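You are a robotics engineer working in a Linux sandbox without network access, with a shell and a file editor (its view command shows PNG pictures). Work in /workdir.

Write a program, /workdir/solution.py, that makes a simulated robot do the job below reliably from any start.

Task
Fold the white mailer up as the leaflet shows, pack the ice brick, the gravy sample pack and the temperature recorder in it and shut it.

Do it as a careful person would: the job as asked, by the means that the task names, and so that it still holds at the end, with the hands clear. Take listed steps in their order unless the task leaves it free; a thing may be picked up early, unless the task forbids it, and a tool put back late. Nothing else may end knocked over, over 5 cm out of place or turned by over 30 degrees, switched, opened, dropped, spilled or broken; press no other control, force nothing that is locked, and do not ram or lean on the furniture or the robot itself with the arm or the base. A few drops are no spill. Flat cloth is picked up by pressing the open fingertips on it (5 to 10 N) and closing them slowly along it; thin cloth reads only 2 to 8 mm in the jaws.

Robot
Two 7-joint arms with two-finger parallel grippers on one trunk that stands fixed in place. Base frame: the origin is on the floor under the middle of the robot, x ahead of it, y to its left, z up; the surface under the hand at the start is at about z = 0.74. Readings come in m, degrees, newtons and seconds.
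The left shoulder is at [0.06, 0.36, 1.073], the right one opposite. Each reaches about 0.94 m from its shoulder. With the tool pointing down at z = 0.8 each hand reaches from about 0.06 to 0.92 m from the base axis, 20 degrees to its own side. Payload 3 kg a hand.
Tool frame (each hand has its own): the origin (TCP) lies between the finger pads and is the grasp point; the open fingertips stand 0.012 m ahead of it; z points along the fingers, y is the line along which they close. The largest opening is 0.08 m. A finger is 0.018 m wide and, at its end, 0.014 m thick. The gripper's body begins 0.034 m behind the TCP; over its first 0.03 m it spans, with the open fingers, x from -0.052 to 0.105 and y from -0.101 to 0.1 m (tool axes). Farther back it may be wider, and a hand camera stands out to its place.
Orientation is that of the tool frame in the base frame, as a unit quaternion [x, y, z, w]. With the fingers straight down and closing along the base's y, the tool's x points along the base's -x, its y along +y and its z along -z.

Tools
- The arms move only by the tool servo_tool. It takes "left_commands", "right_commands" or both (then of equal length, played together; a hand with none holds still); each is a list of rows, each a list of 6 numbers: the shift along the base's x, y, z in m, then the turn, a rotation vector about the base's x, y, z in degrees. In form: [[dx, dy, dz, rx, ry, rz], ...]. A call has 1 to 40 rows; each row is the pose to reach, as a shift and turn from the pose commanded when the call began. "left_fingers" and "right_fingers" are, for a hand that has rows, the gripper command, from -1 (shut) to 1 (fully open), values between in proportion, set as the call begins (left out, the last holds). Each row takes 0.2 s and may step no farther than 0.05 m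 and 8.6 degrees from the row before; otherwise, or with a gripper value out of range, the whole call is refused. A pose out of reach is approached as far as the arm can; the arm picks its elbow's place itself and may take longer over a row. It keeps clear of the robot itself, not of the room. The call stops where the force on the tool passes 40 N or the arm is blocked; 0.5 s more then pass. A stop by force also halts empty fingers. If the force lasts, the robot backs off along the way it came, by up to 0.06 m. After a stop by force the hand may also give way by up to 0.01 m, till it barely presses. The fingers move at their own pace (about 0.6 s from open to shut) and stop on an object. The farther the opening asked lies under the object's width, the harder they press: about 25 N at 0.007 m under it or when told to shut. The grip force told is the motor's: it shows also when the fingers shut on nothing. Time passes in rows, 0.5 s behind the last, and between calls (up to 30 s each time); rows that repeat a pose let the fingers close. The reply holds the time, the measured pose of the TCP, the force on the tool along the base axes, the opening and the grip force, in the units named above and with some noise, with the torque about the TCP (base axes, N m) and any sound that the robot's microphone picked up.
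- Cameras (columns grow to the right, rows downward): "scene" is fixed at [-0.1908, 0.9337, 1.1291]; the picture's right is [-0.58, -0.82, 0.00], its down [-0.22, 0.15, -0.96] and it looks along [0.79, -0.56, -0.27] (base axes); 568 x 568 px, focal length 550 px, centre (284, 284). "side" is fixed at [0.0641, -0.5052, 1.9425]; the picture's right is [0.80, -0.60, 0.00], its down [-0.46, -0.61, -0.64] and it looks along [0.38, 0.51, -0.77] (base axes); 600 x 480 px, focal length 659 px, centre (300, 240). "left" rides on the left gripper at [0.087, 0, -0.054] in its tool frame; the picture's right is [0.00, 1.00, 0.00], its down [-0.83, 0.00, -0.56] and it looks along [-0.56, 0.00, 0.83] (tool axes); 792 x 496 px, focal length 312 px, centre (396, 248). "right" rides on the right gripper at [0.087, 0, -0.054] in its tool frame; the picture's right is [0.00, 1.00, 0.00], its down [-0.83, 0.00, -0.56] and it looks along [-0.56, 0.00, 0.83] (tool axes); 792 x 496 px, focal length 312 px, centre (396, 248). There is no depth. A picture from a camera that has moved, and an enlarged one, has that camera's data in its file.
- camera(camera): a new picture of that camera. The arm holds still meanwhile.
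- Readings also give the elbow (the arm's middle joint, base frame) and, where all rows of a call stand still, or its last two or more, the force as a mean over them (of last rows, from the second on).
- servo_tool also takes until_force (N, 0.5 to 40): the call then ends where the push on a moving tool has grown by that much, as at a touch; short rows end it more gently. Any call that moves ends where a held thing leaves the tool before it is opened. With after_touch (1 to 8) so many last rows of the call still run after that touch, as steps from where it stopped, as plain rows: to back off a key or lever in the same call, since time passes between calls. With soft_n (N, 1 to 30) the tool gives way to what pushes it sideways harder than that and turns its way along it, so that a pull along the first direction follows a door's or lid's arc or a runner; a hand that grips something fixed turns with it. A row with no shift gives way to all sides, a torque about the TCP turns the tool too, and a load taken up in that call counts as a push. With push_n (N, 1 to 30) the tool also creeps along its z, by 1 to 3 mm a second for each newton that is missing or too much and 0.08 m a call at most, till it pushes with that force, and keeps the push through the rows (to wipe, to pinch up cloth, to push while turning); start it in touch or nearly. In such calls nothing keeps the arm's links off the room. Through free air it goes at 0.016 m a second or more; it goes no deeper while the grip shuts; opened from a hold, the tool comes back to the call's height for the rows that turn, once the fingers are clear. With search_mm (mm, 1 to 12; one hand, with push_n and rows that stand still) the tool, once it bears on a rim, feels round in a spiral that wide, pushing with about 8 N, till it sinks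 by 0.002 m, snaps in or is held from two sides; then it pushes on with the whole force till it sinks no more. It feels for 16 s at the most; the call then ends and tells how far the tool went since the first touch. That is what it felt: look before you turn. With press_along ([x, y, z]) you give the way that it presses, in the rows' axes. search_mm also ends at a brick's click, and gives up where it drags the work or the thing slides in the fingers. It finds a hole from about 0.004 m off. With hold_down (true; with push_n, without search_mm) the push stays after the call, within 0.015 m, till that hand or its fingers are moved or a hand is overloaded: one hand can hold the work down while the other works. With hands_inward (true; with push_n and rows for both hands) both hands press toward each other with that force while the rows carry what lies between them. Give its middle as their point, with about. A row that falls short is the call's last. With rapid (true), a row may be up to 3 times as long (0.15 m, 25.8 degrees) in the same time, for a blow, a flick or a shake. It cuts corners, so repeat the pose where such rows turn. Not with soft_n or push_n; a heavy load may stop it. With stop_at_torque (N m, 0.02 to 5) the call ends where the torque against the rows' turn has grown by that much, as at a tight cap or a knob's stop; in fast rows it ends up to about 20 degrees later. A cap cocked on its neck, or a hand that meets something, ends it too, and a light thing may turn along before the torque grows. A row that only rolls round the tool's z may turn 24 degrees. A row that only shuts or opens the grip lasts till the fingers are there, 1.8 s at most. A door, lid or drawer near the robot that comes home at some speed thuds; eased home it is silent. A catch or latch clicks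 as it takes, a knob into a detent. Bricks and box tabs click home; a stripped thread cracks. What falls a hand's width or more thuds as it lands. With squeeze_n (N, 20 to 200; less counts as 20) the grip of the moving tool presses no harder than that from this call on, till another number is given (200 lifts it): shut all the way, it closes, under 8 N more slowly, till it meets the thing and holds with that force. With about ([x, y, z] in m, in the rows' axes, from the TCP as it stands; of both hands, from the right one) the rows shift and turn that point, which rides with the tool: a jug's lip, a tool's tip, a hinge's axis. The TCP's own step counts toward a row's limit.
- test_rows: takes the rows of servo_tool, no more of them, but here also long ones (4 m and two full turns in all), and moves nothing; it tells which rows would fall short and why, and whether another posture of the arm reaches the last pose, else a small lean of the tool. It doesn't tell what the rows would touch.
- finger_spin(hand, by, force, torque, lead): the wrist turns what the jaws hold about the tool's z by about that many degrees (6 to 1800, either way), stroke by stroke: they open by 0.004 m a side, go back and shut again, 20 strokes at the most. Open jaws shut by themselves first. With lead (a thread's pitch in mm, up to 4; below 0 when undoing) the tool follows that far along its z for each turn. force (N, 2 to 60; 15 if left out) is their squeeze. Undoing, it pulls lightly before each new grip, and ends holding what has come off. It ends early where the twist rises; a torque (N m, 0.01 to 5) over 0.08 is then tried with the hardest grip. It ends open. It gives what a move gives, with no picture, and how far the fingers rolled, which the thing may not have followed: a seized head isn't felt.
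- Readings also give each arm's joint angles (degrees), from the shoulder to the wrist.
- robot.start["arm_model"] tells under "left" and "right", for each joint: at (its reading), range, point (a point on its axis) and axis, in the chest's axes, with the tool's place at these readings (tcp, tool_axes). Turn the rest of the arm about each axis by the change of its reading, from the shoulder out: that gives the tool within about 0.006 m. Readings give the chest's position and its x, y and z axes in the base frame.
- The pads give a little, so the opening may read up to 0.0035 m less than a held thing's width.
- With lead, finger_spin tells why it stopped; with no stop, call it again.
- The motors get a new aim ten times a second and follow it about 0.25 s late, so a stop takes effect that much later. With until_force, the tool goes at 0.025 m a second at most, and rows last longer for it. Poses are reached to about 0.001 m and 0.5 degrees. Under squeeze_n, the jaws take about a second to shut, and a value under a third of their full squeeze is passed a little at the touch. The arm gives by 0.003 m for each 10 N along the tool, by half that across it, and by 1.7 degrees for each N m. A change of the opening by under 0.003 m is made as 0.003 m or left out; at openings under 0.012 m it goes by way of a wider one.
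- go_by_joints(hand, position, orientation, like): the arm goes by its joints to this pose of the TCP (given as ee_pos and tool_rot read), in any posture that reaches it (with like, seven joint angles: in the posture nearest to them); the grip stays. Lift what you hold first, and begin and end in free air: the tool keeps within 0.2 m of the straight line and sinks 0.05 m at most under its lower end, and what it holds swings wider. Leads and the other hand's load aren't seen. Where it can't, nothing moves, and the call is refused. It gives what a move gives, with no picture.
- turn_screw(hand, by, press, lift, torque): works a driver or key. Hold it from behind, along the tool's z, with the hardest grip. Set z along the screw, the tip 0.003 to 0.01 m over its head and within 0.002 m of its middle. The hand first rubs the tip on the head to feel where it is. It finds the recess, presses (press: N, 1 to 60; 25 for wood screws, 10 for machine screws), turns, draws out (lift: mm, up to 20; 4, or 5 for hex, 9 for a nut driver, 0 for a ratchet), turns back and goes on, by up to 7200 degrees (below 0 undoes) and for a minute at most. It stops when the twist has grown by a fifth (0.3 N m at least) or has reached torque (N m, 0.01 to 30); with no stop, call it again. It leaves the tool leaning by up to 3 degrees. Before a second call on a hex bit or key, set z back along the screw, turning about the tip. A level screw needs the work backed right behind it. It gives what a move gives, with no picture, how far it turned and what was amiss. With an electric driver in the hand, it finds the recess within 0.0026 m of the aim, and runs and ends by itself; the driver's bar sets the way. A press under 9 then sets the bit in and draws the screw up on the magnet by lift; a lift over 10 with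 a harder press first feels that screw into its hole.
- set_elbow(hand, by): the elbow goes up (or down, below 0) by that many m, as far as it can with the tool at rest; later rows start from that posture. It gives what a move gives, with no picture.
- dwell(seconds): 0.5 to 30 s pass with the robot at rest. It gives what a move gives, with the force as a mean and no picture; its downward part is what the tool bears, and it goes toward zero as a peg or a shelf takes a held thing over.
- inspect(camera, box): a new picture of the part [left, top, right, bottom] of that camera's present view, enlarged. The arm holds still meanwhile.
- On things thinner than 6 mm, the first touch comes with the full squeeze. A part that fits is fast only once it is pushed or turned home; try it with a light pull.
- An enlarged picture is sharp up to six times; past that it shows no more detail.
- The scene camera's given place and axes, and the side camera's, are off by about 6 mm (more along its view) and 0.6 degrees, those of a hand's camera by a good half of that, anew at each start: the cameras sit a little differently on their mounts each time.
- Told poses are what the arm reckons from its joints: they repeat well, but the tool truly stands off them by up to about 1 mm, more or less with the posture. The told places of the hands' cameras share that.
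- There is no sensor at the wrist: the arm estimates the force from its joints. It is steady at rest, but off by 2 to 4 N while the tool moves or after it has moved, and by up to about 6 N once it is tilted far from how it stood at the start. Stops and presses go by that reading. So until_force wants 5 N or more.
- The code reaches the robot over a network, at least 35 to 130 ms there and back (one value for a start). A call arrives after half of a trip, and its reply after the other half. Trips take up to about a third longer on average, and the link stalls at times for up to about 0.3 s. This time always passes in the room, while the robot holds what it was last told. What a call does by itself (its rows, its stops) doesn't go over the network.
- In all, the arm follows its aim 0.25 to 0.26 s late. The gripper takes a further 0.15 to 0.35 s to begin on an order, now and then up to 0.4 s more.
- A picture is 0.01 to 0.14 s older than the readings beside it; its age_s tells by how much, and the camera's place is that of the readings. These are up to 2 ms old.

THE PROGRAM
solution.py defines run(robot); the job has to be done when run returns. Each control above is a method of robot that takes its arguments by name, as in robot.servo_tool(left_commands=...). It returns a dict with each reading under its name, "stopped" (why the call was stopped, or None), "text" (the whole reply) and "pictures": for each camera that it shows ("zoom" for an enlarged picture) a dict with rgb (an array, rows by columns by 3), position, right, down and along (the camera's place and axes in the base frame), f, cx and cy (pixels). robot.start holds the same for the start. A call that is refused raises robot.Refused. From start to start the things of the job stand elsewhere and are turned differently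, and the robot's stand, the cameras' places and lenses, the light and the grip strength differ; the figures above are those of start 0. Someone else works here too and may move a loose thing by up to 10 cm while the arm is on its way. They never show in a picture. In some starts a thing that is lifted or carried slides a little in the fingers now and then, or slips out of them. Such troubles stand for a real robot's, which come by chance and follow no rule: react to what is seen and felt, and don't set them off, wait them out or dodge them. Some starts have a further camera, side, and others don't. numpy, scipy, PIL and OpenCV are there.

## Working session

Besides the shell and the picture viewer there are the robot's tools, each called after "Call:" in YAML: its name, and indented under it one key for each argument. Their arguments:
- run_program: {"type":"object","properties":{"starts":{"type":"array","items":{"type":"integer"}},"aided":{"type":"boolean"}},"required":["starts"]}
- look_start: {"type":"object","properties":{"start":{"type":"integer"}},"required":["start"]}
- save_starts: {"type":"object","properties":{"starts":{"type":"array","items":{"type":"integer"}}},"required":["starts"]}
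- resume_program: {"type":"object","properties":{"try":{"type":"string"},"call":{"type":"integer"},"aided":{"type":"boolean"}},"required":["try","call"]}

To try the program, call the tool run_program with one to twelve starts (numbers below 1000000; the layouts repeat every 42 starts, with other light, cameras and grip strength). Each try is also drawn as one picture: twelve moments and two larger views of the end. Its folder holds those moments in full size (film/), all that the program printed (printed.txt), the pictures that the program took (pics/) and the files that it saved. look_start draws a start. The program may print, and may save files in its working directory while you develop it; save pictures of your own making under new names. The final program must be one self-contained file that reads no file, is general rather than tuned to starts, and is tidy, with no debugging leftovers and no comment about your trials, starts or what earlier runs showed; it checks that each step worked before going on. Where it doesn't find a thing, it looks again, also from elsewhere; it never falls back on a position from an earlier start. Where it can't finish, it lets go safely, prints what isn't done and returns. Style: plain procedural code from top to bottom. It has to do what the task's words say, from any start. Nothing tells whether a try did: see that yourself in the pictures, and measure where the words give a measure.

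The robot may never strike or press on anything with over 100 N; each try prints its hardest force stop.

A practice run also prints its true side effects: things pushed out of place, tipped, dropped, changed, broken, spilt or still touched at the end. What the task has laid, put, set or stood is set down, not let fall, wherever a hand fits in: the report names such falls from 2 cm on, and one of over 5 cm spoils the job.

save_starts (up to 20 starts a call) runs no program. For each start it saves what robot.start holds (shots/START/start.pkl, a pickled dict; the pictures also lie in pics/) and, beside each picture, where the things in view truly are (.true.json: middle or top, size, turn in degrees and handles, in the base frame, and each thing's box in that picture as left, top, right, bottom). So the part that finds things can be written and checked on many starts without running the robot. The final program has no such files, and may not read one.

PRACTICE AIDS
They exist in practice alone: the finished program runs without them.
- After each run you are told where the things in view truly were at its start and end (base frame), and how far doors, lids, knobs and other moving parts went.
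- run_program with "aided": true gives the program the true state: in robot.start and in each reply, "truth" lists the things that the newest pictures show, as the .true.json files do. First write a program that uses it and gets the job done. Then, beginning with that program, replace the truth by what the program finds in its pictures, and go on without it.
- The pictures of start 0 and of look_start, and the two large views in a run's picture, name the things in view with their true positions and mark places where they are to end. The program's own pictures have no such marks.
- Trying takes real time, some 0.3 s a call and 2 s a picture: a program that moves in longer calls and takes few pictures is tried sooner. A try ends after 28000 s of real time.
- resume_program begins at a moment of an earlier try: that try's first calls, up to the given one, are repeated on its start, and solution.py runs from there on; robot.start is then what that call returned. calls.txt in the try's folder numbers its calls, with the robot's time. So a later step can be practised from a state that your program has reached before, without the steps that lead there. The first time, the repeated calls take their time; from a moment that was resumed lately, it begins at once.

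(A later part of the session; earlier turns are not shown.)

```bash
cd /workdir && sed -n 420,820p dev/sol.py
```

```text
def project(view, points):
    eye, axes = camera_frame(view)
    local = (points - eye) @ axes.T
    return view.centre + view.focal * local[..., :2] / np.maximum(local[..., 2:], 1.0)


def rays(view, pixels):
    return np.c_[(pixels - view.centre) / view.focal, np.ones(len(pixels))] @ camera_frame(view)[1]


def on_level(view, pixels, height):
    """Where the rays through these pixels meet the level at a height over the table."""
    eye, directions = camera_frame(view)[0], rays(view, pixels)
    return eye[:2] + directions[:, :2] * (TABLE + height - eye[2]) / np.minimum(directions[:, 2:], -1e-3)


def sample(image, pixels, outside=np.nan):
    return map_coordinates(image, [pixels[..., 1], pixels[..., 0]], order=1, cval=outside)


def table_grid(xs, ys):
    return np.stack(np.meshgrid(xs, ys, [TABLE], indexing='ij'), -1)[:, :, 0]


def robot_mask(view):
    """The part of a picture that the camera's own fingers and the other arm may hide."""
    eye, axes = camera_frame(view)
    mask = np.zeros(view.rgb.shape[:2], np.uint8)
    for hand in HANDS:
        q, half = measured(hand), opening(hand) / 2
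        balls = [(0, k * (half + y), z, r) for k in (-1, 1) for y, z, r in ((7, 4, 14), (10, -9, 14), (16, -22, 16), (22, -34, 18))]
        if hand != view.hand:
            balls += [(0, y, z, 34) for y in range(-80, 81, 32) for z in (-56, -85)] + [(87, 0, -54, 24), (-42, 0, -62, 24)]
            balls += [(0, 0, z, 65) for z in (-140, -190, -240)]
        centres = q[:3] + rotation(q).apply(np.array(balls, float)[:, :3])
        radii = [ball[3] for ball in balls]
        if hand != view.hand:
            centres = np.r_[centres, np.linspace(centres[-1], 1000 * np.array(S.reply[f'{hand}_elbow']), 8)]
            radii += [80] * 8
        for centre, radius in zip(centres, radii):
            depth = (centre - eye) @ axes[2]
            if depth > radius:
                size = view.focal * radius * np.sqrt(np.linalg.norm(centre - eye) / depth) / depth
                cv2.circle(mask, tuple(int(v) for v in project(view, centre)), int(size), 1, -1)
    return mask > 0


def take_picture(hand):
    """A picture of a hand's camera, with `white`: how much bluer than the brown table each pixel is."""
    picture = S.robot.camera(camera=hand)['pictures'][hand]
    view = SimpleNamespace(hand=hand, rgb=picture['rgb'].astype(np.float32), position=1000 * np.array(picture['position']),
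                           axes=np.array([picture['right'], picture['down'], picture['along']], float),
                           focal=picture['f'], centre=V(picture['cx'], picture['cy']) - 0.5)
    view.hidden = robot_mask(view)
    if hand not in S.brown:
        pixels = project(view, table_grid(range(410, 880, 8), range(-270, 600, 8))).reshape(-1, 2)
        colours = np.stack([sample(np.where(view.hidden, np.nan, view.rgb[..., c]), pixels) for c in range(3)], 1)
        colours = colours[~np.isnan(colours[:, 0])]
        blueness = colours[:, 2] / (colours[:, 0] + 1)
        S.brown[hand] = np.median(colours[np.abs(blueness - np.percentile(blueness, 20)) < 0.05], 0)
    red, _, blue = S.brown[hand]
    view.white = cv2.GaussianBlur(view.rgb[..., 2] - view.rgb[..., 0] * blue / red, (0, 0), 0.7) / red
    view.white[view.hidden] = np.nan
    return view


# ---------------------------------------------------------------- finding the mailer

def edge_pixels(view, place, folds):
    """Where the rim of the faces that are turned to the camera lies in a picture, and the way out of each face."""
    eye = camera_frame(view)[0]
    points, axes = rim_points(place, folds)
    facing = np.sign(((eye - points) * axes[:, :, 2]).sum(1))[:, None]
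    points = points + HALF_CARD * facing * axes[:, :, 2]
    pixels = project(view, points)
    along = project(view, points + np.einsum('nij,nj->ni', axes[:, :, :2], RIM.along)) - pixels
    normals = along[:, ::-1] * [-1, 1] * facing / (np.linalg.norm(along, axis=1, keepdims=True) + 1e-9)
    return points, np.einsum('nij,nj->ni', axes[:, :, :2], RIM.outward), pixels, normals


def first_hits(view, pixels, place, folds):
    """The panel that each pixel shows (-1 for none) and how deep it lies."""
    axes, origins = panel_frames(place, folds)
    eye = np.einsum('pij,pi->pj', axes, camera_frame(view)[0] - origins)[:, None]
    directions = rays(view, pixels) @ axes
    depths = (HALF_CARD * np.sign(eye[..., 2]) - eye[..., 2]) / (directions[..., 2] + 1e-12)
    hit = panel_at(eye[..., :2] + depths[..., None] * directions[..., :2]) == np.arange(len(axes))[:, None]
    depths = np.where(hit & (depths > 0), depths, np.inf)
    return np.where(np.isfinite(depths.min(0)), depths.argmin(0), -1), depths.min(0)


def visible_edges(view, place, folds):
    """The rim points at which white card should border on the table or on its own dark cut edge."""
    points, outward, pixels, normals = edge_pixels(view, place, folds)
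    inside, depth_inside = first_hits(view, pixels - 1.5 * normals, place, folds)
    beyond, depth_beyond = first_hits(view, pixels + 3 * normals, place, folds)
    sight = camera_frame(view)[0] - points
    cut_width = 2 * HALF_CARD * view.focal * (sight * outward).sum(1) / (sight ** 2).sum(1)
    dark_cut = RIM.cut & (cut_width > 1.2) & (depth_beyond > depth_inside + 6)
    chosen = np.flatnonzero((inside == RIM.panel) & ((beyond < 0) | dark_cut))
    return chosen, pixels[chosen], normals[chosen]


def edge_strengths(view, place, folds):
    """For each rim point that should show as an edge, how clearly it does, from 0 to 1."""
    _, pixels, normals = visible_edges(view, place, folds)
    inside, near, far = (sample(view.white, pixels + d * normals) for d in (-2, 1.2, 2.5))
    contrast = inside - np.minimum(near, far)
    return np.clip(contrast[~np.isnan(contrast)] / 0.12, 0, 1)


def search_place(view, place, folds, reach, swing, step):
    """The place, within that reach and swing of the given one, at which the mailer's outline fits best."""
    points, outward, *_ = edge_pixels(view, place, folds)
    chosen = np.flatnonzero(first_hits(view, project(view, points + (step + 2) * outward), place, folds)[0] < 0)
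    chosen = chosen[::len(chosen) // 120 + 1]
    pairs = np.array([points[chosen] + k * 0.8 * step * outward[chosen] for k in (-1, 1)]) - V(*place[:2], 0)
    shifts = table_grid(*[np.arange(-reach, reach + 1, step)] * 2).reshape(-1, 3) + V(*place[:2], -TABLE)
    white = np.clip(view.white, 0, 0.25)
    best = (-np.inf, place)
    for turn in np.arange(-swing, swing + 0.1, step / 3):
        spun = np.concatenate([turned(pairs[..., :2], turn), pairs[..., 2:]], -1)
        inside, beyond = sample(white, project(view, spun[:, None] + shifts[:, None]))
        scores = np.nansum(inside - beyond, 1)
        if scores.max() > best[0]:
            best = (scores.max(), V(*shifts[scores.argmax(), :2], place[2] + turn))
    return best[1]


def search_fold(view, place, folds, name):
    """The angle of one crease that fits a picture best; where it does not show, the expected one."""
    low, high = PANELS[name][3]
    angles = np.r_[folds[name], np.arange(low, high + 0.1, 1 if name in ('back', 'lid') else 2.5)]
    scores = [(edge_strengths(view, place, {**folds, name: a}) - 0.45).sum() - 0.03 * abs(a - folds[name]) for a in angles]
    return angles[np.argmax(scores)]


def match_edges(view, place, folds, reach):
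    """Pairs rim points with the nearest fall from white to dark in a picture."""
    chosen, pixels, normals = visible_edges(view, place, folds)
    steps = np.arange(-reach - 1, reach + 1.1, 0.5)
    profiles = sample(view.white, pixels[:, None] + steps[:, None] * normals[:, None])
    falls, steps = profiles[:, :-2] - profiles[:, 2:], steps[1:-1]
    peaks = 1 + np.argmax(np.nan_to_num(falls * np.exp(-0.5 * (steps / reach) ** 2))[:, 1:-1], 1)
    before, at, after = (falls[np.arange(len(peaks)), peaks + i] for i in (-1, 0, 1))
    good = (at > 0.025) & (at >= before) & (at > after) & ~np.isnan(profiles.sum(1))
    shifts = steps[peaks][good] + 0.25 * (before - after)[good] / (before - 2 * at + after)[good]
    return chosen[good], pixels[good] + shifts[:, None] * normals[good], normals[good]


def edge_errors(view, place, folds, matches):
    chosen, found, normals = matches
    return ((edge_pixels(view, place, folds)[2][chosen] - found) * normals).sum(1)


def refine(view, place, folds, names):
    """Fits the mailer's place and the angles of the named creases to the edges in a picture."""
    start = values = V(*place, *(folds[name] for name in names))

    def state(x):
        return x[:3], {**folds, **dict(zip(names, x[3:]))}

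    for reach in (7, 4, 2.5):
        matches = match_edges(view, *state(values), reach)
        values = least_squares(lambda x: np.r_[edge_errors(view, *state(x), matches), (x - start) / 6], values,
                               loss='cauchy', f_scale=reach / 4, max_nfev=8).x
    return state(values)


def agreement(view, place, folds):
    strengths = edge_strengths(view, place, folds)
    return strengths.sum() / max(len(strengths), 60)


def fit_mailer(view, reach=130, swing=35):
    """Finds the mailer in a picture, near where it was or else farther off. Returns whether it was found."""
    names = [name for name in PANELS if name in S.unsure]
    for wide in (False, True):
        place, folds = S.place, dict(S.folds)
        if wide:
            place = search_place(view, place, folds, reach, swing, 13)
            place = search_place(view, place, folds, 16, 5, 4)
        for _ in range(2):
            for name in names:
                folds[name] = search_fold(view, place, folds, name)
            place, folds = refine(view, place, folds, names)
        if agreement(view, place, folds) > 0.7:
            S.place, S.folds, S.unsure = place, folds, set()
            return True
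    return False


def above(hand):
    """A lookout over the mailer, on the hand's own side of it."""
    turn = np.clip(S.place[2], -65, 0) if hand == RIGHT else 0
    x, y = S.place[:2] + turned((10, 175 * SIGN[hand]), turn)
    return V(min(x, S.leaflet[0] - 140), y, TABLE + 300, turn - 90 * SIGN[hand], 0, 0)


def beside(hand):
    """A lookout beside the mailer for a hand that works level."""
    return pose(hand, 0, 262 * SIGN[hand], 190, -90 * SIGN[hand], 76, 90 * SIGN[hand])


def look(hand, lookout=None):
    """Measures the mailer's place and its unsure creases, if need be from further lookouts. Returns the picture."""
    if S.job[OTHER[hand]] is None:
        go_home(OTHER[hand])
    high = above(hand) + V(0, 40 * SIGN[hand], 90, 0, 0, 0)
    for q in (above(hand) if lookout is None else lookout, high, high + V(-130, -60 * SIGN[hand], 0, 60 * SIGN[hand], 0, 0)):
        with suppress(OutOfReach):
            visit(hand, q, 80)
            if q[2] > TABLE + 250:
                mind_posture(hand)
        view = take_picture(hand)
        if fit_mailer(view):
            if S.job[OTHER[hand]] == 'front':
                update_grip(OTHER[hand])
            return view
    raise Setback('the mailer is not to be made out')


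def check_unmoved(hand):
    """Makes sure, from where the hand is, that the mailer still lies where it was last seen."""
    place = S.place
    if not fit_mailer(take_picture(hand)) or np.abs(S.place - place).max() > 4:
        raise Setback('the mailer has moved')
    S.place = place


def calibrate(views):
    """Finds how the hand cameras sit on their mounts, from several pictures of the flat blank."""
    def errors(x, matches):
        S.place, S.mount = x[:3], {LEFT: x[3:9], RIGHT: x[9:]}
        edges = [edge_errors(view, S.place, S.folds, m) for view, m in zip(views, matches)]
        return np.concatenate(edges + [x[3:] / np.tile([3, 3, 3, 0.35, 0.35, 0.35], 2)])

    values = V(*S.place, *S.mount[LEFT], *S.mount[RIGHT])
    for reach in (10, 5, 2.5, 2.5):
        matches = [match_edges(view, S.place, S.folds, reach) for view in views]
        values = least_squares(errors, values, args=(matches,), loss='cauchy', f_scale=reach / 4, max_nfev=12).x
        errors(values, matches)
    return min(agreement(view, S.place, S.folds) for view in views) > 0.8


# ---------------------------------------------------------------- finding the items and the table

def item_colours(view, name):
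    """The pixels of an item's telling colour, and all pixels that may belong to it."""
    red, green, blue = np.moveaxis(np.log((cv2.GaussianBlur(view.rgb, (0, 0), 0.8) + 8) / (S.brown[view.hand] + 8)), -1, 0)
    if name == ICE:
        telling = whole = (blue - red > 1.1) & (blue - green > 0.5)
    elif name == GRAVY:
        telling = (green - red > 0.65) & (blue - green < 0.4)
        whole = (blue - red > 0.25) & ~((blue - red > 0.8) & (blue - green > 0.5))
    else:
        telling = whole = (red - blue > 0.4) & (red - green > 0.12)
    return telling & ~view.hidden, whole & ~view.hidden


def fit_outline(view, pixels, size):
    """Fits a block that lies on the table to a patch. Returns its [x, y, yaw] and the misfit in mm."""
    hull = cv2.convexHull(pixels.astype(np.float32))[:, 0]
    middle, sides, angle = cv2.minAreaRect(on_level(view, hull, size[2] / 2).astype(np.float32))
    directions = np.array([unit(a) for a in range(0, 360, 10)]).T
    corners = np.array([(x, y, z) for x in (-0.5, 0.5) for y in (-0.5, 0.5) for z in (0, 1)]) * (size - [2, 2, 0])

    def errors(x):
        block = np.c_[x[:2] + turned(corners[:, :2], x[2]), TABLE + corners[:, 2]]
        return (project(view, block) @ directions).max(0) - (hull @ directions).max(0)

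    fit = least_squares(errors, V(*middle, angle + 90 * (sides[0] < sides[1])))
    distance = np.linalg.norm(V(*fit.x[:2], TABLE) - view.position)
    return fit.x, np.sqrt(np.mean(fit.fun ** 2)) * distance / view.focal


def fit_item(view, name):
    """Where an item lies on the table in a picture, or None."""
    telling, whole = item_colours(view, name)
    rows, columns = np.nonzero(whole)
    pixels = np.c_[columns, rows].astype(float)
    if name == GRAVY:
        for shift in ((0, 0), (3, 3), (-3, 3), (3, -3), (-3, -3)):
            pixels = pixels[first_hits(view, pixels + shift, S.place, S.folds)[0] < 0]
        whole = np.zeros_like(whole)
        whole[pixels[:, 1].astype(int), pixels[:, 0].astype(int)] = True
    whole = cv2.morphologyEx(cv2.morphologyEx(whole.astype(np.uint8), cv2.MORPH_CLOSE, np.ones((3, 3))),
                             cv2.MORPH_OPEN, np.ones((3, 3)))
    labels = cv2.connectedComponents(whole)[1]
    counts = np.bincount(labels[telling], minlength=2)
    best, least = None, 4.5
    for label in 1 + np.argsort(-counts[1:])[:8]:
        if counts[label] >= 8:
            item, misfit = fit_outline(view, np.argwhere(labels == label)[:, ::-1], SIZE[name])
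            if misfit < least and 200 < item[0] < 1000 and abs(item[1]) < 550:
                best, least = item, misfit
    return best


def find_item(name, first=None):
    """Looks for an item from a first pose, then from higher up, then over the whole table."""
    lookouts = [] if first is None else [first, raised(first, 300)]
    for q in lookouts + list(OVERVIEWS):
        go(RIGHT, [raised(S.pose[RIGHT], q[2] - TABLE), raised(q, S.pose[RIGHT][2] - TABLE), q], 80, rest=1)
        item = fit_item(take_picture(RIGHT), name)
        if item is not None:
            S.items[name] = item
            return q is first
    raise Failure(f'the {name} is not to be found')


def measure_table(view):
    """Finds the table's front and right edges and the near corner of the leaflet's stand."""
    xs, ys = np.arange(200, 900, 4), np.arange(-560, 560, 4)
    pixels = project(view, table_grid(xs, ys))
    white = sample(view.white, pixels)
    brown = np.abs(white) < 0.11
    S.table_corner = V(xs[np.argmax(brown[:, (ys > -270) & (ys < -60)].mean(1) > 0.6)],
                       ys[np.argmax(brown[(xs > 420) & (xs < 700)].mean(0) > 0.6)])
    card = first_hits(view, pixels.reshape(-1, 2), S.place, S.folds)[0].reshape(white.shape) >= 0
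    foreign = (white > 0.15) & ~cv2.dilate(card.astype(np.uint8), np.ones((7, 7))).astype(bool) & (xs[:, None] > 560) & (ys > 150)
    rows, columns = np.nonzero(cv2.morphologyEx(foreign.astype(np.uint8), cv2.MORPH_OPEN, np.ones((4, 4))))
    S.leaflet = V(xs[rows.min()], ys[columns.min()]) - 8 if len(rows) else V(xs[-1], ys[-1])


def survey():
    """Finds the blank, the items, the table's edges and the leaflet, and calibrates the cameras on the blank."""
    for overview in OVERVIEWS:
        move({LEFT: [HOME[LEFT]], RIGHT: [overview]}, {LEFT: 80, RIGHT: 80}, rest=1)
        views = [take_picture(RIGHT)]
        if fit_mailer(views[0], 210, 180):
            break
    else:
        raise Setback('the mailer is not to be found')
    S.place[2] = wrap(S.place[2])
    measure_table(views[0])
    for hand in (LEFT, RIGHT):
        near = V(max(S.place[0] - 110, 400), S.place[1] + 50 if hand == LEFT else min(S.place[1] - 50, 150), TABLE + 300, 0, 0, 0)
        for q in (near, above(hand)):
            visit(hand, q)
            views.append(take_picture(hand))
        go_home(LEFT)
    if not calibrate(views):
        raise Setback('the pictures of the blank disagree')
    for name in SIZE:
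        S.items[name] = fit_item(views[0], name)
        if S.items[name] is None:
            find_item(name)
    return True


# ---------------------------------------------------------------- handling the items

def item_corners(name, item):
    return item[:2] + turned([(x, y) for x in (-0.5, 0.5) for y in (-0.5, 0.5)] * SIZE[name][:2], item[2])


def grasp_pose(name):
    """The fingers astride an item's upper half; near the end of the arm's reach the wrist leans to the shoulder."""
    x, y, yaw = S.items[name]
    inward = SHOULDER[RIGHT] - (x, y)
    lean = np.clip((np.linalg.norm(inward) - 770) / 4, 0, 25) * V(-inward[1], inward[0]) / np.linalg.norm(inward)
    q = V(x, y, TABLE + SIZE[name][2] - 9 + 0.35 * np.linalg.norm(lean), wrap(2 * yaw, 60) / 2, *lean)
    q[:3] -= rotation(q).apply([0, 0, TIP])
    return q


def check_held(name):
    if abs(opening(RIGHT) - SIZE[name][1]) > 5:
        S.job[RIGHT] = None
        raise Setback(f'the {name} is not in the fingers')


def pick(name):
    """Takes an item across its width and lifts it just over the others."""
    for _ in range(4):
        hover = grasp_pose(name) + V(0, 0, 75, 0, 0, 0)
        if find_item(name, hover) and np.linalg.norm(grasp_pose(name)[:2] - hover[:2]) < 20:
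            break
    q = grasp_pose(name)
    go(RIGHT, q + V(0, 0, 22, 0, 0, 0), step=20)
    if not go(RIGHT, q, step=4, until_force=12):
        raise Setback(f'the fingers met something over the {name}')
    jaws(RIGHT, SIZE[name][1] - 8)
    S.job[RIGHT] = name
    check_held(name)
    go(RIGHT, q + V(0, 0, 28, 0, 0, 0), step=12)
    check_held(name)


def set_down(hand):
    """Lowers the held item till it stands, and lets go of it."""
    over_mailer = (np.abs(in_mailer(S.pose[hand])) < (130, 200)).all()
    lowest = 39 if over_mailer else SIZE[S.job[hand]][2] - 9 + TIP
    q = V(*S.pose[hand][:2], TABLE + lowest, *S.pose[hand][3:])
    go(hand, q, step=4, until_force=7)
    jaws(hand, min(SIZE[S.job[hand]][1] + 12, 80))
    S.job[hand] = None
    go(hand, S.pose[hand] + V(0, 0, 70, 0, 0, 0), step=20)
```

```bash
cd /workdir && sed -n 820,1170p dev/sol.py
```

```text
    go(hand, S.pose[hand] + V(0, 0, 70, 0, 0, 0), step=20)


def work_edge():
    """The y up to which the blank and the hands sweep the table."""
    places = route(S.place, off_leaflet(CREASE_PLACE)) + route(off_leaflet(CREASE_PLACE), push_place())
    return min(-205, min(rim_points(place, S.folds)[0][:, 1].min() for place in places) - 15)


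def in_the_way(name, edge):
    return item_corners(name, S.items[name])[:, 1].max() > edge or grasp_pose(name)[4:].any()


def move_aside(name, edge):
    """Lays an item, lengthwise, on a free spot near the table's right edge."""
    y = max(S.table_corner[1] + 40, edge - 45)
    xs = np.arange(max(S.table_corner[0] + 75, 380), 790, 10)
    room = [min(np.linalg.norm(item[:2] - (x, y)) for other, item in S.items.items() if other != name) for x in xs]
    x = xs[np.argmax(np.minimum(room, 135) - 0.01 * xs)]
    pick(name)
    # The item rolls upright between the pads, but keeps the hand's lean about the line along which they close.
    pitch = turned(S.pose[RIGHT][4:], -S.pose[RIGHT][3])[1]
    q = V(x, y, S.pose[RIGHT][2], 0, 0, pitch)
    go(RIGHT, q, step=30)
    S.items[name] = V(x, y, 0)
    check_held(name)
    set_down(RIGHT)


def clear_table():
    edge = work_edge()
    go_home(LEFT)
    for name in sorted(SIZE, key=lambda n: S.items[n][1]):
        if name not in S.aside and in_the_way(name, edge):
            move_aside(name, edge)
            S.aside.add(name)
    return True


def pack(name):
    """Brings an item over the right wall and lowers it along the lid, as deep as the hand goes in."""
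    x, y, _ = BERTH[name]
    release_front(LEFT, RIGHT)
    go_home(LEFT)
    if grasp_pose(name)[4:].any():
        move_aside(name, -205)
    pick(name)
    go(RIGHT, pose(RIGHT, -20, -290, S.pose[RIGHT][2] - TABLE, 180), step=30)
    check_held(name)
    go(RIGHT, [pose(RIGHT, -20, -275, 112, 180), pose(RIGHT, -20, y, 112, 180)], step=30)
    check_held(name)
    go(RIGHT, [pose(RIGHT, x - 6, y, 112, 180), pose(RIGHT, x, y, 106, 180)], step=8)
    depth = max(39, BERTH[name][2] + SIZE[name][2] - 9 + TIP + 1)
    if go(RIGHT, pose(RIGHT, x, y, depth, 180), step=5, until_force=8) and name == ICE:
        go(RIGHT, pose(RIGHT, x + 4, y, depth, 180), step=1.5, rest=1)      # leaves room for the tuck flap
    jaws(RIGHT, SIZE[name][1] + 9)
    S.job[RIGHT] = None
    go(RIGHT, [S.pose[RIGHT] + offset(-5, 0, 5), raised(S.pose[RIGHT] + offset(-15, 0), 130)], step=20)
    go(RIGHT, pose(RIGHT, -20, -275, 150, 180))


def is_packed(name):
    """Whether the item's colour shows inside the walls, and none of it over them."""
    view = look(RIGHT, pose(RIGHT, -15, -20, 290, -90))
    rows, columns = np.nonzero(item_colours(view, name)[0])
    points = np.abs(turned(on_level(view, np.c_[columns, rows], BERTH[name][2] + SIZE[name][2]) - S.place[:2], -S.place[2]))
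    inside, near = (points < (62, 92)).all(1).sum(), (points < (90, 110)).all(1).sum()
    return inside > 150 and inside > 0.9 * near


# ---------------------------------------------------------------- holding and moving the mailer

def front_grip(hand, fold=88.0, flip=0.0, lift=0.7, push=0.0):
    """The pose of the hand that pinches the front wall, with that wall folded and the floor flipped up about the back crease."""
    dx, y, height, twist = S.grip
    direction = 180 - flip - fold
    x, z = V(HALF_FLOOR, HALF_CARD) + (2 * HALF_FLOOR - push) * unit(180 - flip) + height * unit(direction)
    return pose(hand, x + dx, y, z + lift, 90 * SIGN[hand] + twist, 90 - direction, 0)


def update_grip(hand):
    """Notes how the mailer, as last seen, sits in the hand."""
    miss = S.pose[hand] - front_grip(hand)
    S.grip = S.grip + V(*turned(miss[:2], -S.place[2]), 0, wrap(miss[3]))


def pinches_card(hand):
    return 1.2 < opening(hand) < 5


def pinch_front(hand):
    """Takes the front wall near the hand's own end of it, from the other hand if that has it, and stands it upright."""
    other, k = OTHER[hand], SIGN[hand]
    taking_over = S.job[other] == 'front'
    if not taking_over:
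        look(hand)
    y = next((y for y in (70, 30, -40) if np.linalg.norm(spot(-75, y * k, 0)[:2] - SHOULDER[hand]) > 300), -70)
    grip, S.grip = S.grip, V(0, y * k, 54, 0)
    fold = 88 if taking_over else np.clip(S.folds['front'] + 16, 60, 88)
    q = front_grip(hand, fold, lift=0)
    over = q + V(*rotation(q).apply([0, 0, -45]), 0, 0, 0)
    if taking_over:
        go(hand, raised(over, 200) + offset(-20, 90 * k))
    travel(hand, over, 40 if taking_over else 80, 130 if taking_over else 170)
    go(hand, q, step=12)
    jaws(hand, 0)
    if not pinches_card(hand):
        S.grip = grip
        raise Setback('the fingers missed the front wall')
    S.job[hand] = 'front'
    S.grip[2] += measured(hand)[2] - q[2]
    if taking_over:
        release_front(other)
        go_home(other)
    go(hand, front_grip(hand, lift=0), step=4)
    go(hand, front_grip(hand, lift=-2), step=0.7, rest=3)
    S.grip[2] = measured(hand)[2] - TABLE - HALF_CARD
    go(hand, front_grip(hand))
    S.folds['front'] = 88
    S.unsure = S.unsure - {'front'} | {'back'}


def release_front(*hands):
    for hand in hands:
        if S.job[hand] == 'front':
            S.job[hand] = None
            if S.job[OTHER[hand]] != 'front':
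                expect(front=88 if S.locked else 62)
            jaws(hand, 40 if S.locked or S.job[OTHER[hand]] else 80)
            go(hand, S.pose[hand] + offset(0, 0, 110), step=25)


def off_leaflet(place, more=()):
    """The place, shifted as far as the mailer and some more points of its frame need to clear the leaflet's stand."""
    points = np.r_[rim_points(place, S.folds)[0][:, :2], place[:2] + turned(np.reshape(more, (-1, 2)), place[2])]
    return place - V(1, 1, 0) * max((points - S.leaflet).min(1).max() + 20, 0)


def push_place():
    return off_leaflet(PUSH_PLACE, [(0, 330), (100, 250), (-100, 250)])


def route(start, goal):
    count = int(max(abs(goal[2] - start[2]) / 6, np.linalg.norm(goal[:2] - start[:2]) / 25)) + 2
    return [off_leaflet(place) for place in np.linspace(start, goal, count)]


def carry(hand, goal):
    """Drags the mailer to a place by its front wall, which is lifted a little."""
    way = [front_grip(hand, lift=8)]
    for place in route(S.place, goal):
        S.place = place
        way.append(front_grip(hand, lift=8))
    expect(back=S.folds['back'])
    go(hand, way, step=25, turn=6)
    if abs(elbow_error(hand)) <= 75:
        mind_posture(hand)
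    go(hand, front_grip(hand), step=4)


def hold_front(hand, goal):
    """Has a hand pinch the front wall at its own end, with the mailer at the goal."""
    other = OTHER[hand]
    for _ in range(6):
        if S.job[hand] != 'front':
            pinch_front(hand)
        if np.linalg.norm(S.place[:2] - goal[:2]) > 12 or abs(S.place[2] - goal[2]) > 3:
            go_home(other)
            carry(hand, goal)
        sound = pinches_card(hand) and abs(elbow_error(hand)) < 40
        if sound and S.unsure:
            look(other)
        if not sound or abs(S.grip[1] - 70 * SIGN[hand]) > 12 or abs(S.grip[0]) > 5:
            go_home(other)
            release_front(hand)
        elif np.linalg.norm(S.place[:2] - goal[:2]) <= 12 and abs(S.place[2] - goal[2]) <= 3:
            return
    raise Setback('the mailer does not stay in the fingers')


def hold_side(hand):
    """Has a hand pinch its side wall near the front."""
    if S.job[hand] != 'side':
        def grip(z, out):
            return pose(hand, -44, (95 + out) * SIGN[hand], z, 180)

        release_side(OTHER[hand])
        look(hand)
        go(hand, grip(300, 120))
        go(hand, [grip(130, 120), grip(100, 18)], 60)
        go(hand, [grip(56, 18), grip(56, 0)], step=12)
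        jaws(hand, 0)
        S.job[hand] = 'side'
        if not 7 < opening(hand) < 12:
            raise Setback('the fingers missed the side wall')


def release_side(hand):
    if S.job[hand] == 'side':
        S.job[hand], k = None, SIGN[hand]
        jaws(hand, 60)
        go(hand, [S.pose[hand] + offset(x, y * k, z) for x, y, z in ((0, 18, 0), (0, 18, 45), (-40, 60, 60), (-40, 170, 110))], step=25)
        visit(hand, above(hand))


# ---------------------------------------------------------------- front and back wall

def front_edge(hand, fold, depth, lean, over, y=0.0, radial=True):
    """The fingertips' inner edge that deep under the front wall's edge, and pushed `over` past it toward the crease."""
    c, s = unit(fold)
    r, z = V(68.8 * c + HALF_CARD * s, HALF_CARD + 68.8 * s - HALF_CARD * c) - over * (V(c, s) if radial else V(1, 0))
    r, z = V(r, z) - depth * V(np.sin(np.radians(lean)), 1)
    # A slight lean to the side lets a single corner slide on the table.
    return pose(hand, -HALF_FLOOR - r, y, z + 0.7, 180, np.hypot(lean, 1.2), 180 + np.degrees(np.arctan2(1.2, lean)), (-9, 0, TIP))


def front_face(hand, fold, lean, y):
    c, s = unit(fold)
    return pose(hand, -HALF_FLOOR - 55.8 * c - HALF_CARD * s, y, HALF_CARD + 55.8 * s - HALF_CARD * c, 180, lean, 180, (-9, 0, TIP))


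def raise_front():
    """Chooses the hand that lifts the front wall and its lean, and the X, camera side and lean of the one that holds."""
    look(RIGHT)
    backhand, forehand, left_lifts = (RIGHT, 25, 38, 180, 38), (RIGHT, 30, 28, 0, 21), (LEFT, 15, 28, 0, 21)
    plans = ([left_lifts, backhand] if S.place[2] < -38 else [backhand, forehand, left_lifts] if S.place[2] < 50
             else [forehand, backhand, left_lifts])

    def feasible(worker, most, x, camera, holder_lean):
        return (can_reach(OTHER[worker], [pose(OTHER[worker], x, 0, 15, camera, holder_lean, 0)])
                and can_reach(worker, [front_edge(worker, 0, 0, 1.2, -7), front_face(worker, 110, most, 0)]))

    plans = [plan for plan in plans if plan not in S.out_of_reach] or plans
    plan = next((plan for plan in plans if feasible(*plan)), plans[0])
    try:
        lift_front(*plan)
    except OutOfReach:
        S.out_of_reach.add(plan)
        raise


def curl_front(hand):
    """Feels for the table and the front wall's edge, and lifts that by friction, so that it stays a little way up."""
    def edge(fold, depth, over):
        return front_edge(hand, fold, depth, 1.2, over) + V(0, 0, table, 0, 0, 0)

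    table = 0.0
    go(hand, edge(0, -5, -7), 40, step=10, rest=1)
    go(hand, edge(0, 1.6, -7), step=1.2, rest=2)
    table = (measured(hand) - edge(0, 0, -7))[2]
    for over in (6.3, 7.3, 8.3):
        go(hand, [edge(0, 0.4, -7), edge(0, 0.4, 5)], step=1.5, rest=1)
        S.place = S.place + offset(np.clip(in_mailer(measured(hand))[0] - in_mailer(edge(0, 0, 0))[0], -3, 3), 0)[:3]
        go(hand, [edge(a, 0.4 + 0.02 * a, over + 0.02 * a) for a in (0, 0, 1.2, 2.5, 4, 6.5, 9, 12, 15, 18, 21, 24, 27)], rest=5)
        held_up = np.linalg.norm((measured(hand) - S.pose[hand])[:3]) > 3
        go(hand, edge(26, 0.7, -20), step=4)
        if held_up:
            return table
        go(hand, edge(0, -4, -9), step=10)
        go(hand, edge(0, 0, -7), step=1.2)
    raise Setback('the front wall slips off the fingers')


def lift_front(worker, most, x, camera, holder_lean):
    """One hand holds the floor down. The other starts the front wall, then gets under it and folds it over."""
    def edge(fold, depth, over):
        return front_edge(worker, fold, depth, lean(fold), over, y, False) + V(0, 0, table, 0, 0, 0)

    def lean(fold):
        return 1.2 + most * np.interp(fold, (start, 70, 110), (0, 0.7, 1))

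    holder = OTHER[worker]
    ready, high = raised(front_edge(worker, 0, 0, 1.2, -30), 50), pose(holder, x + 60, 0, 220, camera, holder_lean, 0)
    under_forearm = [ready + offset(0, -260, 150), ready + offset(0, -180), ready]
    way_in = under_forearm if camera == 180 else [raised(ready, 250), ready]
    y = 48 * SIGN[worker] if camera == 180 else 0      # passes the holding hand's camera
    go_home(worker)
    go(holder, high)
    press(holder, x, 0, camera, holder_lean, 0, 29, preload=7)
    go(worker, way_in, 80, rest=1)
    check_unmoved(worker)
    start, table = S.folds['front'], 0.0
    expect(front=62)
    if start < 5:
        start, table = 6, curl_front(worker)
    go(worker, edge(start, 0, -25) + offset(0, 0, 15), 40, step=15)
    go(worker, [edge(start, 1.7, -9), edge(start, 5.7, -6)], step=3)
    way = [edge(start, 5.7, over) for over in np.linspace(-5, 4, 6)]
    way += [edge(a, np.interp(a, (40, 70), (5.7, 13)), np.interp(a, (40, 70), (4, 0))) for a in np.linspace(start, 70, 17)]
    go(worker, way + [front_face(worker, a, lean(a), y) for a in range(75, 111, 5)], rest=2)
    dwell(6)
    go(worker, [front_face(worker, a, lean(a), y) for a in range(110, 60, -10)])
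    go(worker, ready, step=15)
    go(worker, way_in[::-1] + [HOME[worker]])
    unpress(holder)
    go(holder, high)
    go_home(holder)
    go_home(worker)


def front_is_up():
    look(RIGHT)
    return S.folds['front'] > 45


def crease_back():
    """With the lid held down, flips the floor up by its front wall; laid back, the floor raises the back wall."""
    def flipped(flip):
        return front_grip(LEFT, np.interp(flip, (0, 15, 30, 45, 60, 75, 90, 100), (102, 97, 85, 70, 55, 38, 23, 15)), flip, 0,
                          np.interp(flip, (0, 15, 45, 90), (0, 1.5, 2, 1.5)))

    hold_front(LEFT, off_leaflet(CREASE_PLACE))
    press(RIGHT, 225, 0, -50, 22, -50, 26, preload=2)
    expect(back=58, lid=0)
    flips = np.linspace(0, 100, 21)
    try:
        go(LEFT, [front_grip(LEFT, fold) for fold in (93, 98, 102)] + [flipped(a) for a in flips], step=10, turn=5, rest=2)
        dwell(6)
    finally:
        flip = min(flips, key=lambda a: np.linalg.norm((flipped(a) - S.pose[LEFT])[:3]))
        go(LEFT, [flipped(a) for a in np.arange(flip, min(flip, 65) - 1, -5)], step=15, rest=2)
        unpress(RIGHT)
        go(RIGHT, [S.pose[RIGHT] + offset(80, -60, 40), HOME[RIGHT]])
        down = [a for a in (*range(60, 9, -5), 6, 3, 1.5, 0) if a <= flip]
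        go(LEFT, [front_grip(LEFT, np.interp(a, (0, 65), (88, 50)), a) for a in down], step=15, rest=2)


def back_is_creased():
    look(RIGHT)
    return S.folds['back'] > 25


def fold_back():
    """With a side wall held down, pushes the back wall over till its ears give way, and holds it there."""
    def pushing(fold):
        q = pose(RIGHT, 0, 0, 0, 180, 90 - np.clip(fold - 63, 2, 84), 0)
        return touching(q, 'back', HALF_FLOOR + np.interp(fold, (65, 118), (165, 56)), 40, {'back': fold}, 50)

    hold_front(LEFT, push_place())
    go_home(RIGHT)
    go(LEFT, [front_grip(LEFT, fold) for fold in (95, 102, 108)], rest=2)
    dwell(5)
    go(LEFT, [front_grip(LEFT, fold) for fold in (95, 86, 80)])
    release_front(LEFT)
    press(LEFT, 0, 205, 90, 15, 90, 20, height=230)
    expect(back=S.folds['back'])
    look(RIGHT)
    start = min(S.folds['back'] - 6, 80)
    depth = 22.5 + 4 * S.back_pushes
    S.back_pushes += 1
    expect(**{'back': 91, 'lid': 0, 'left back ear': -24, 'right back ear': -24})
```

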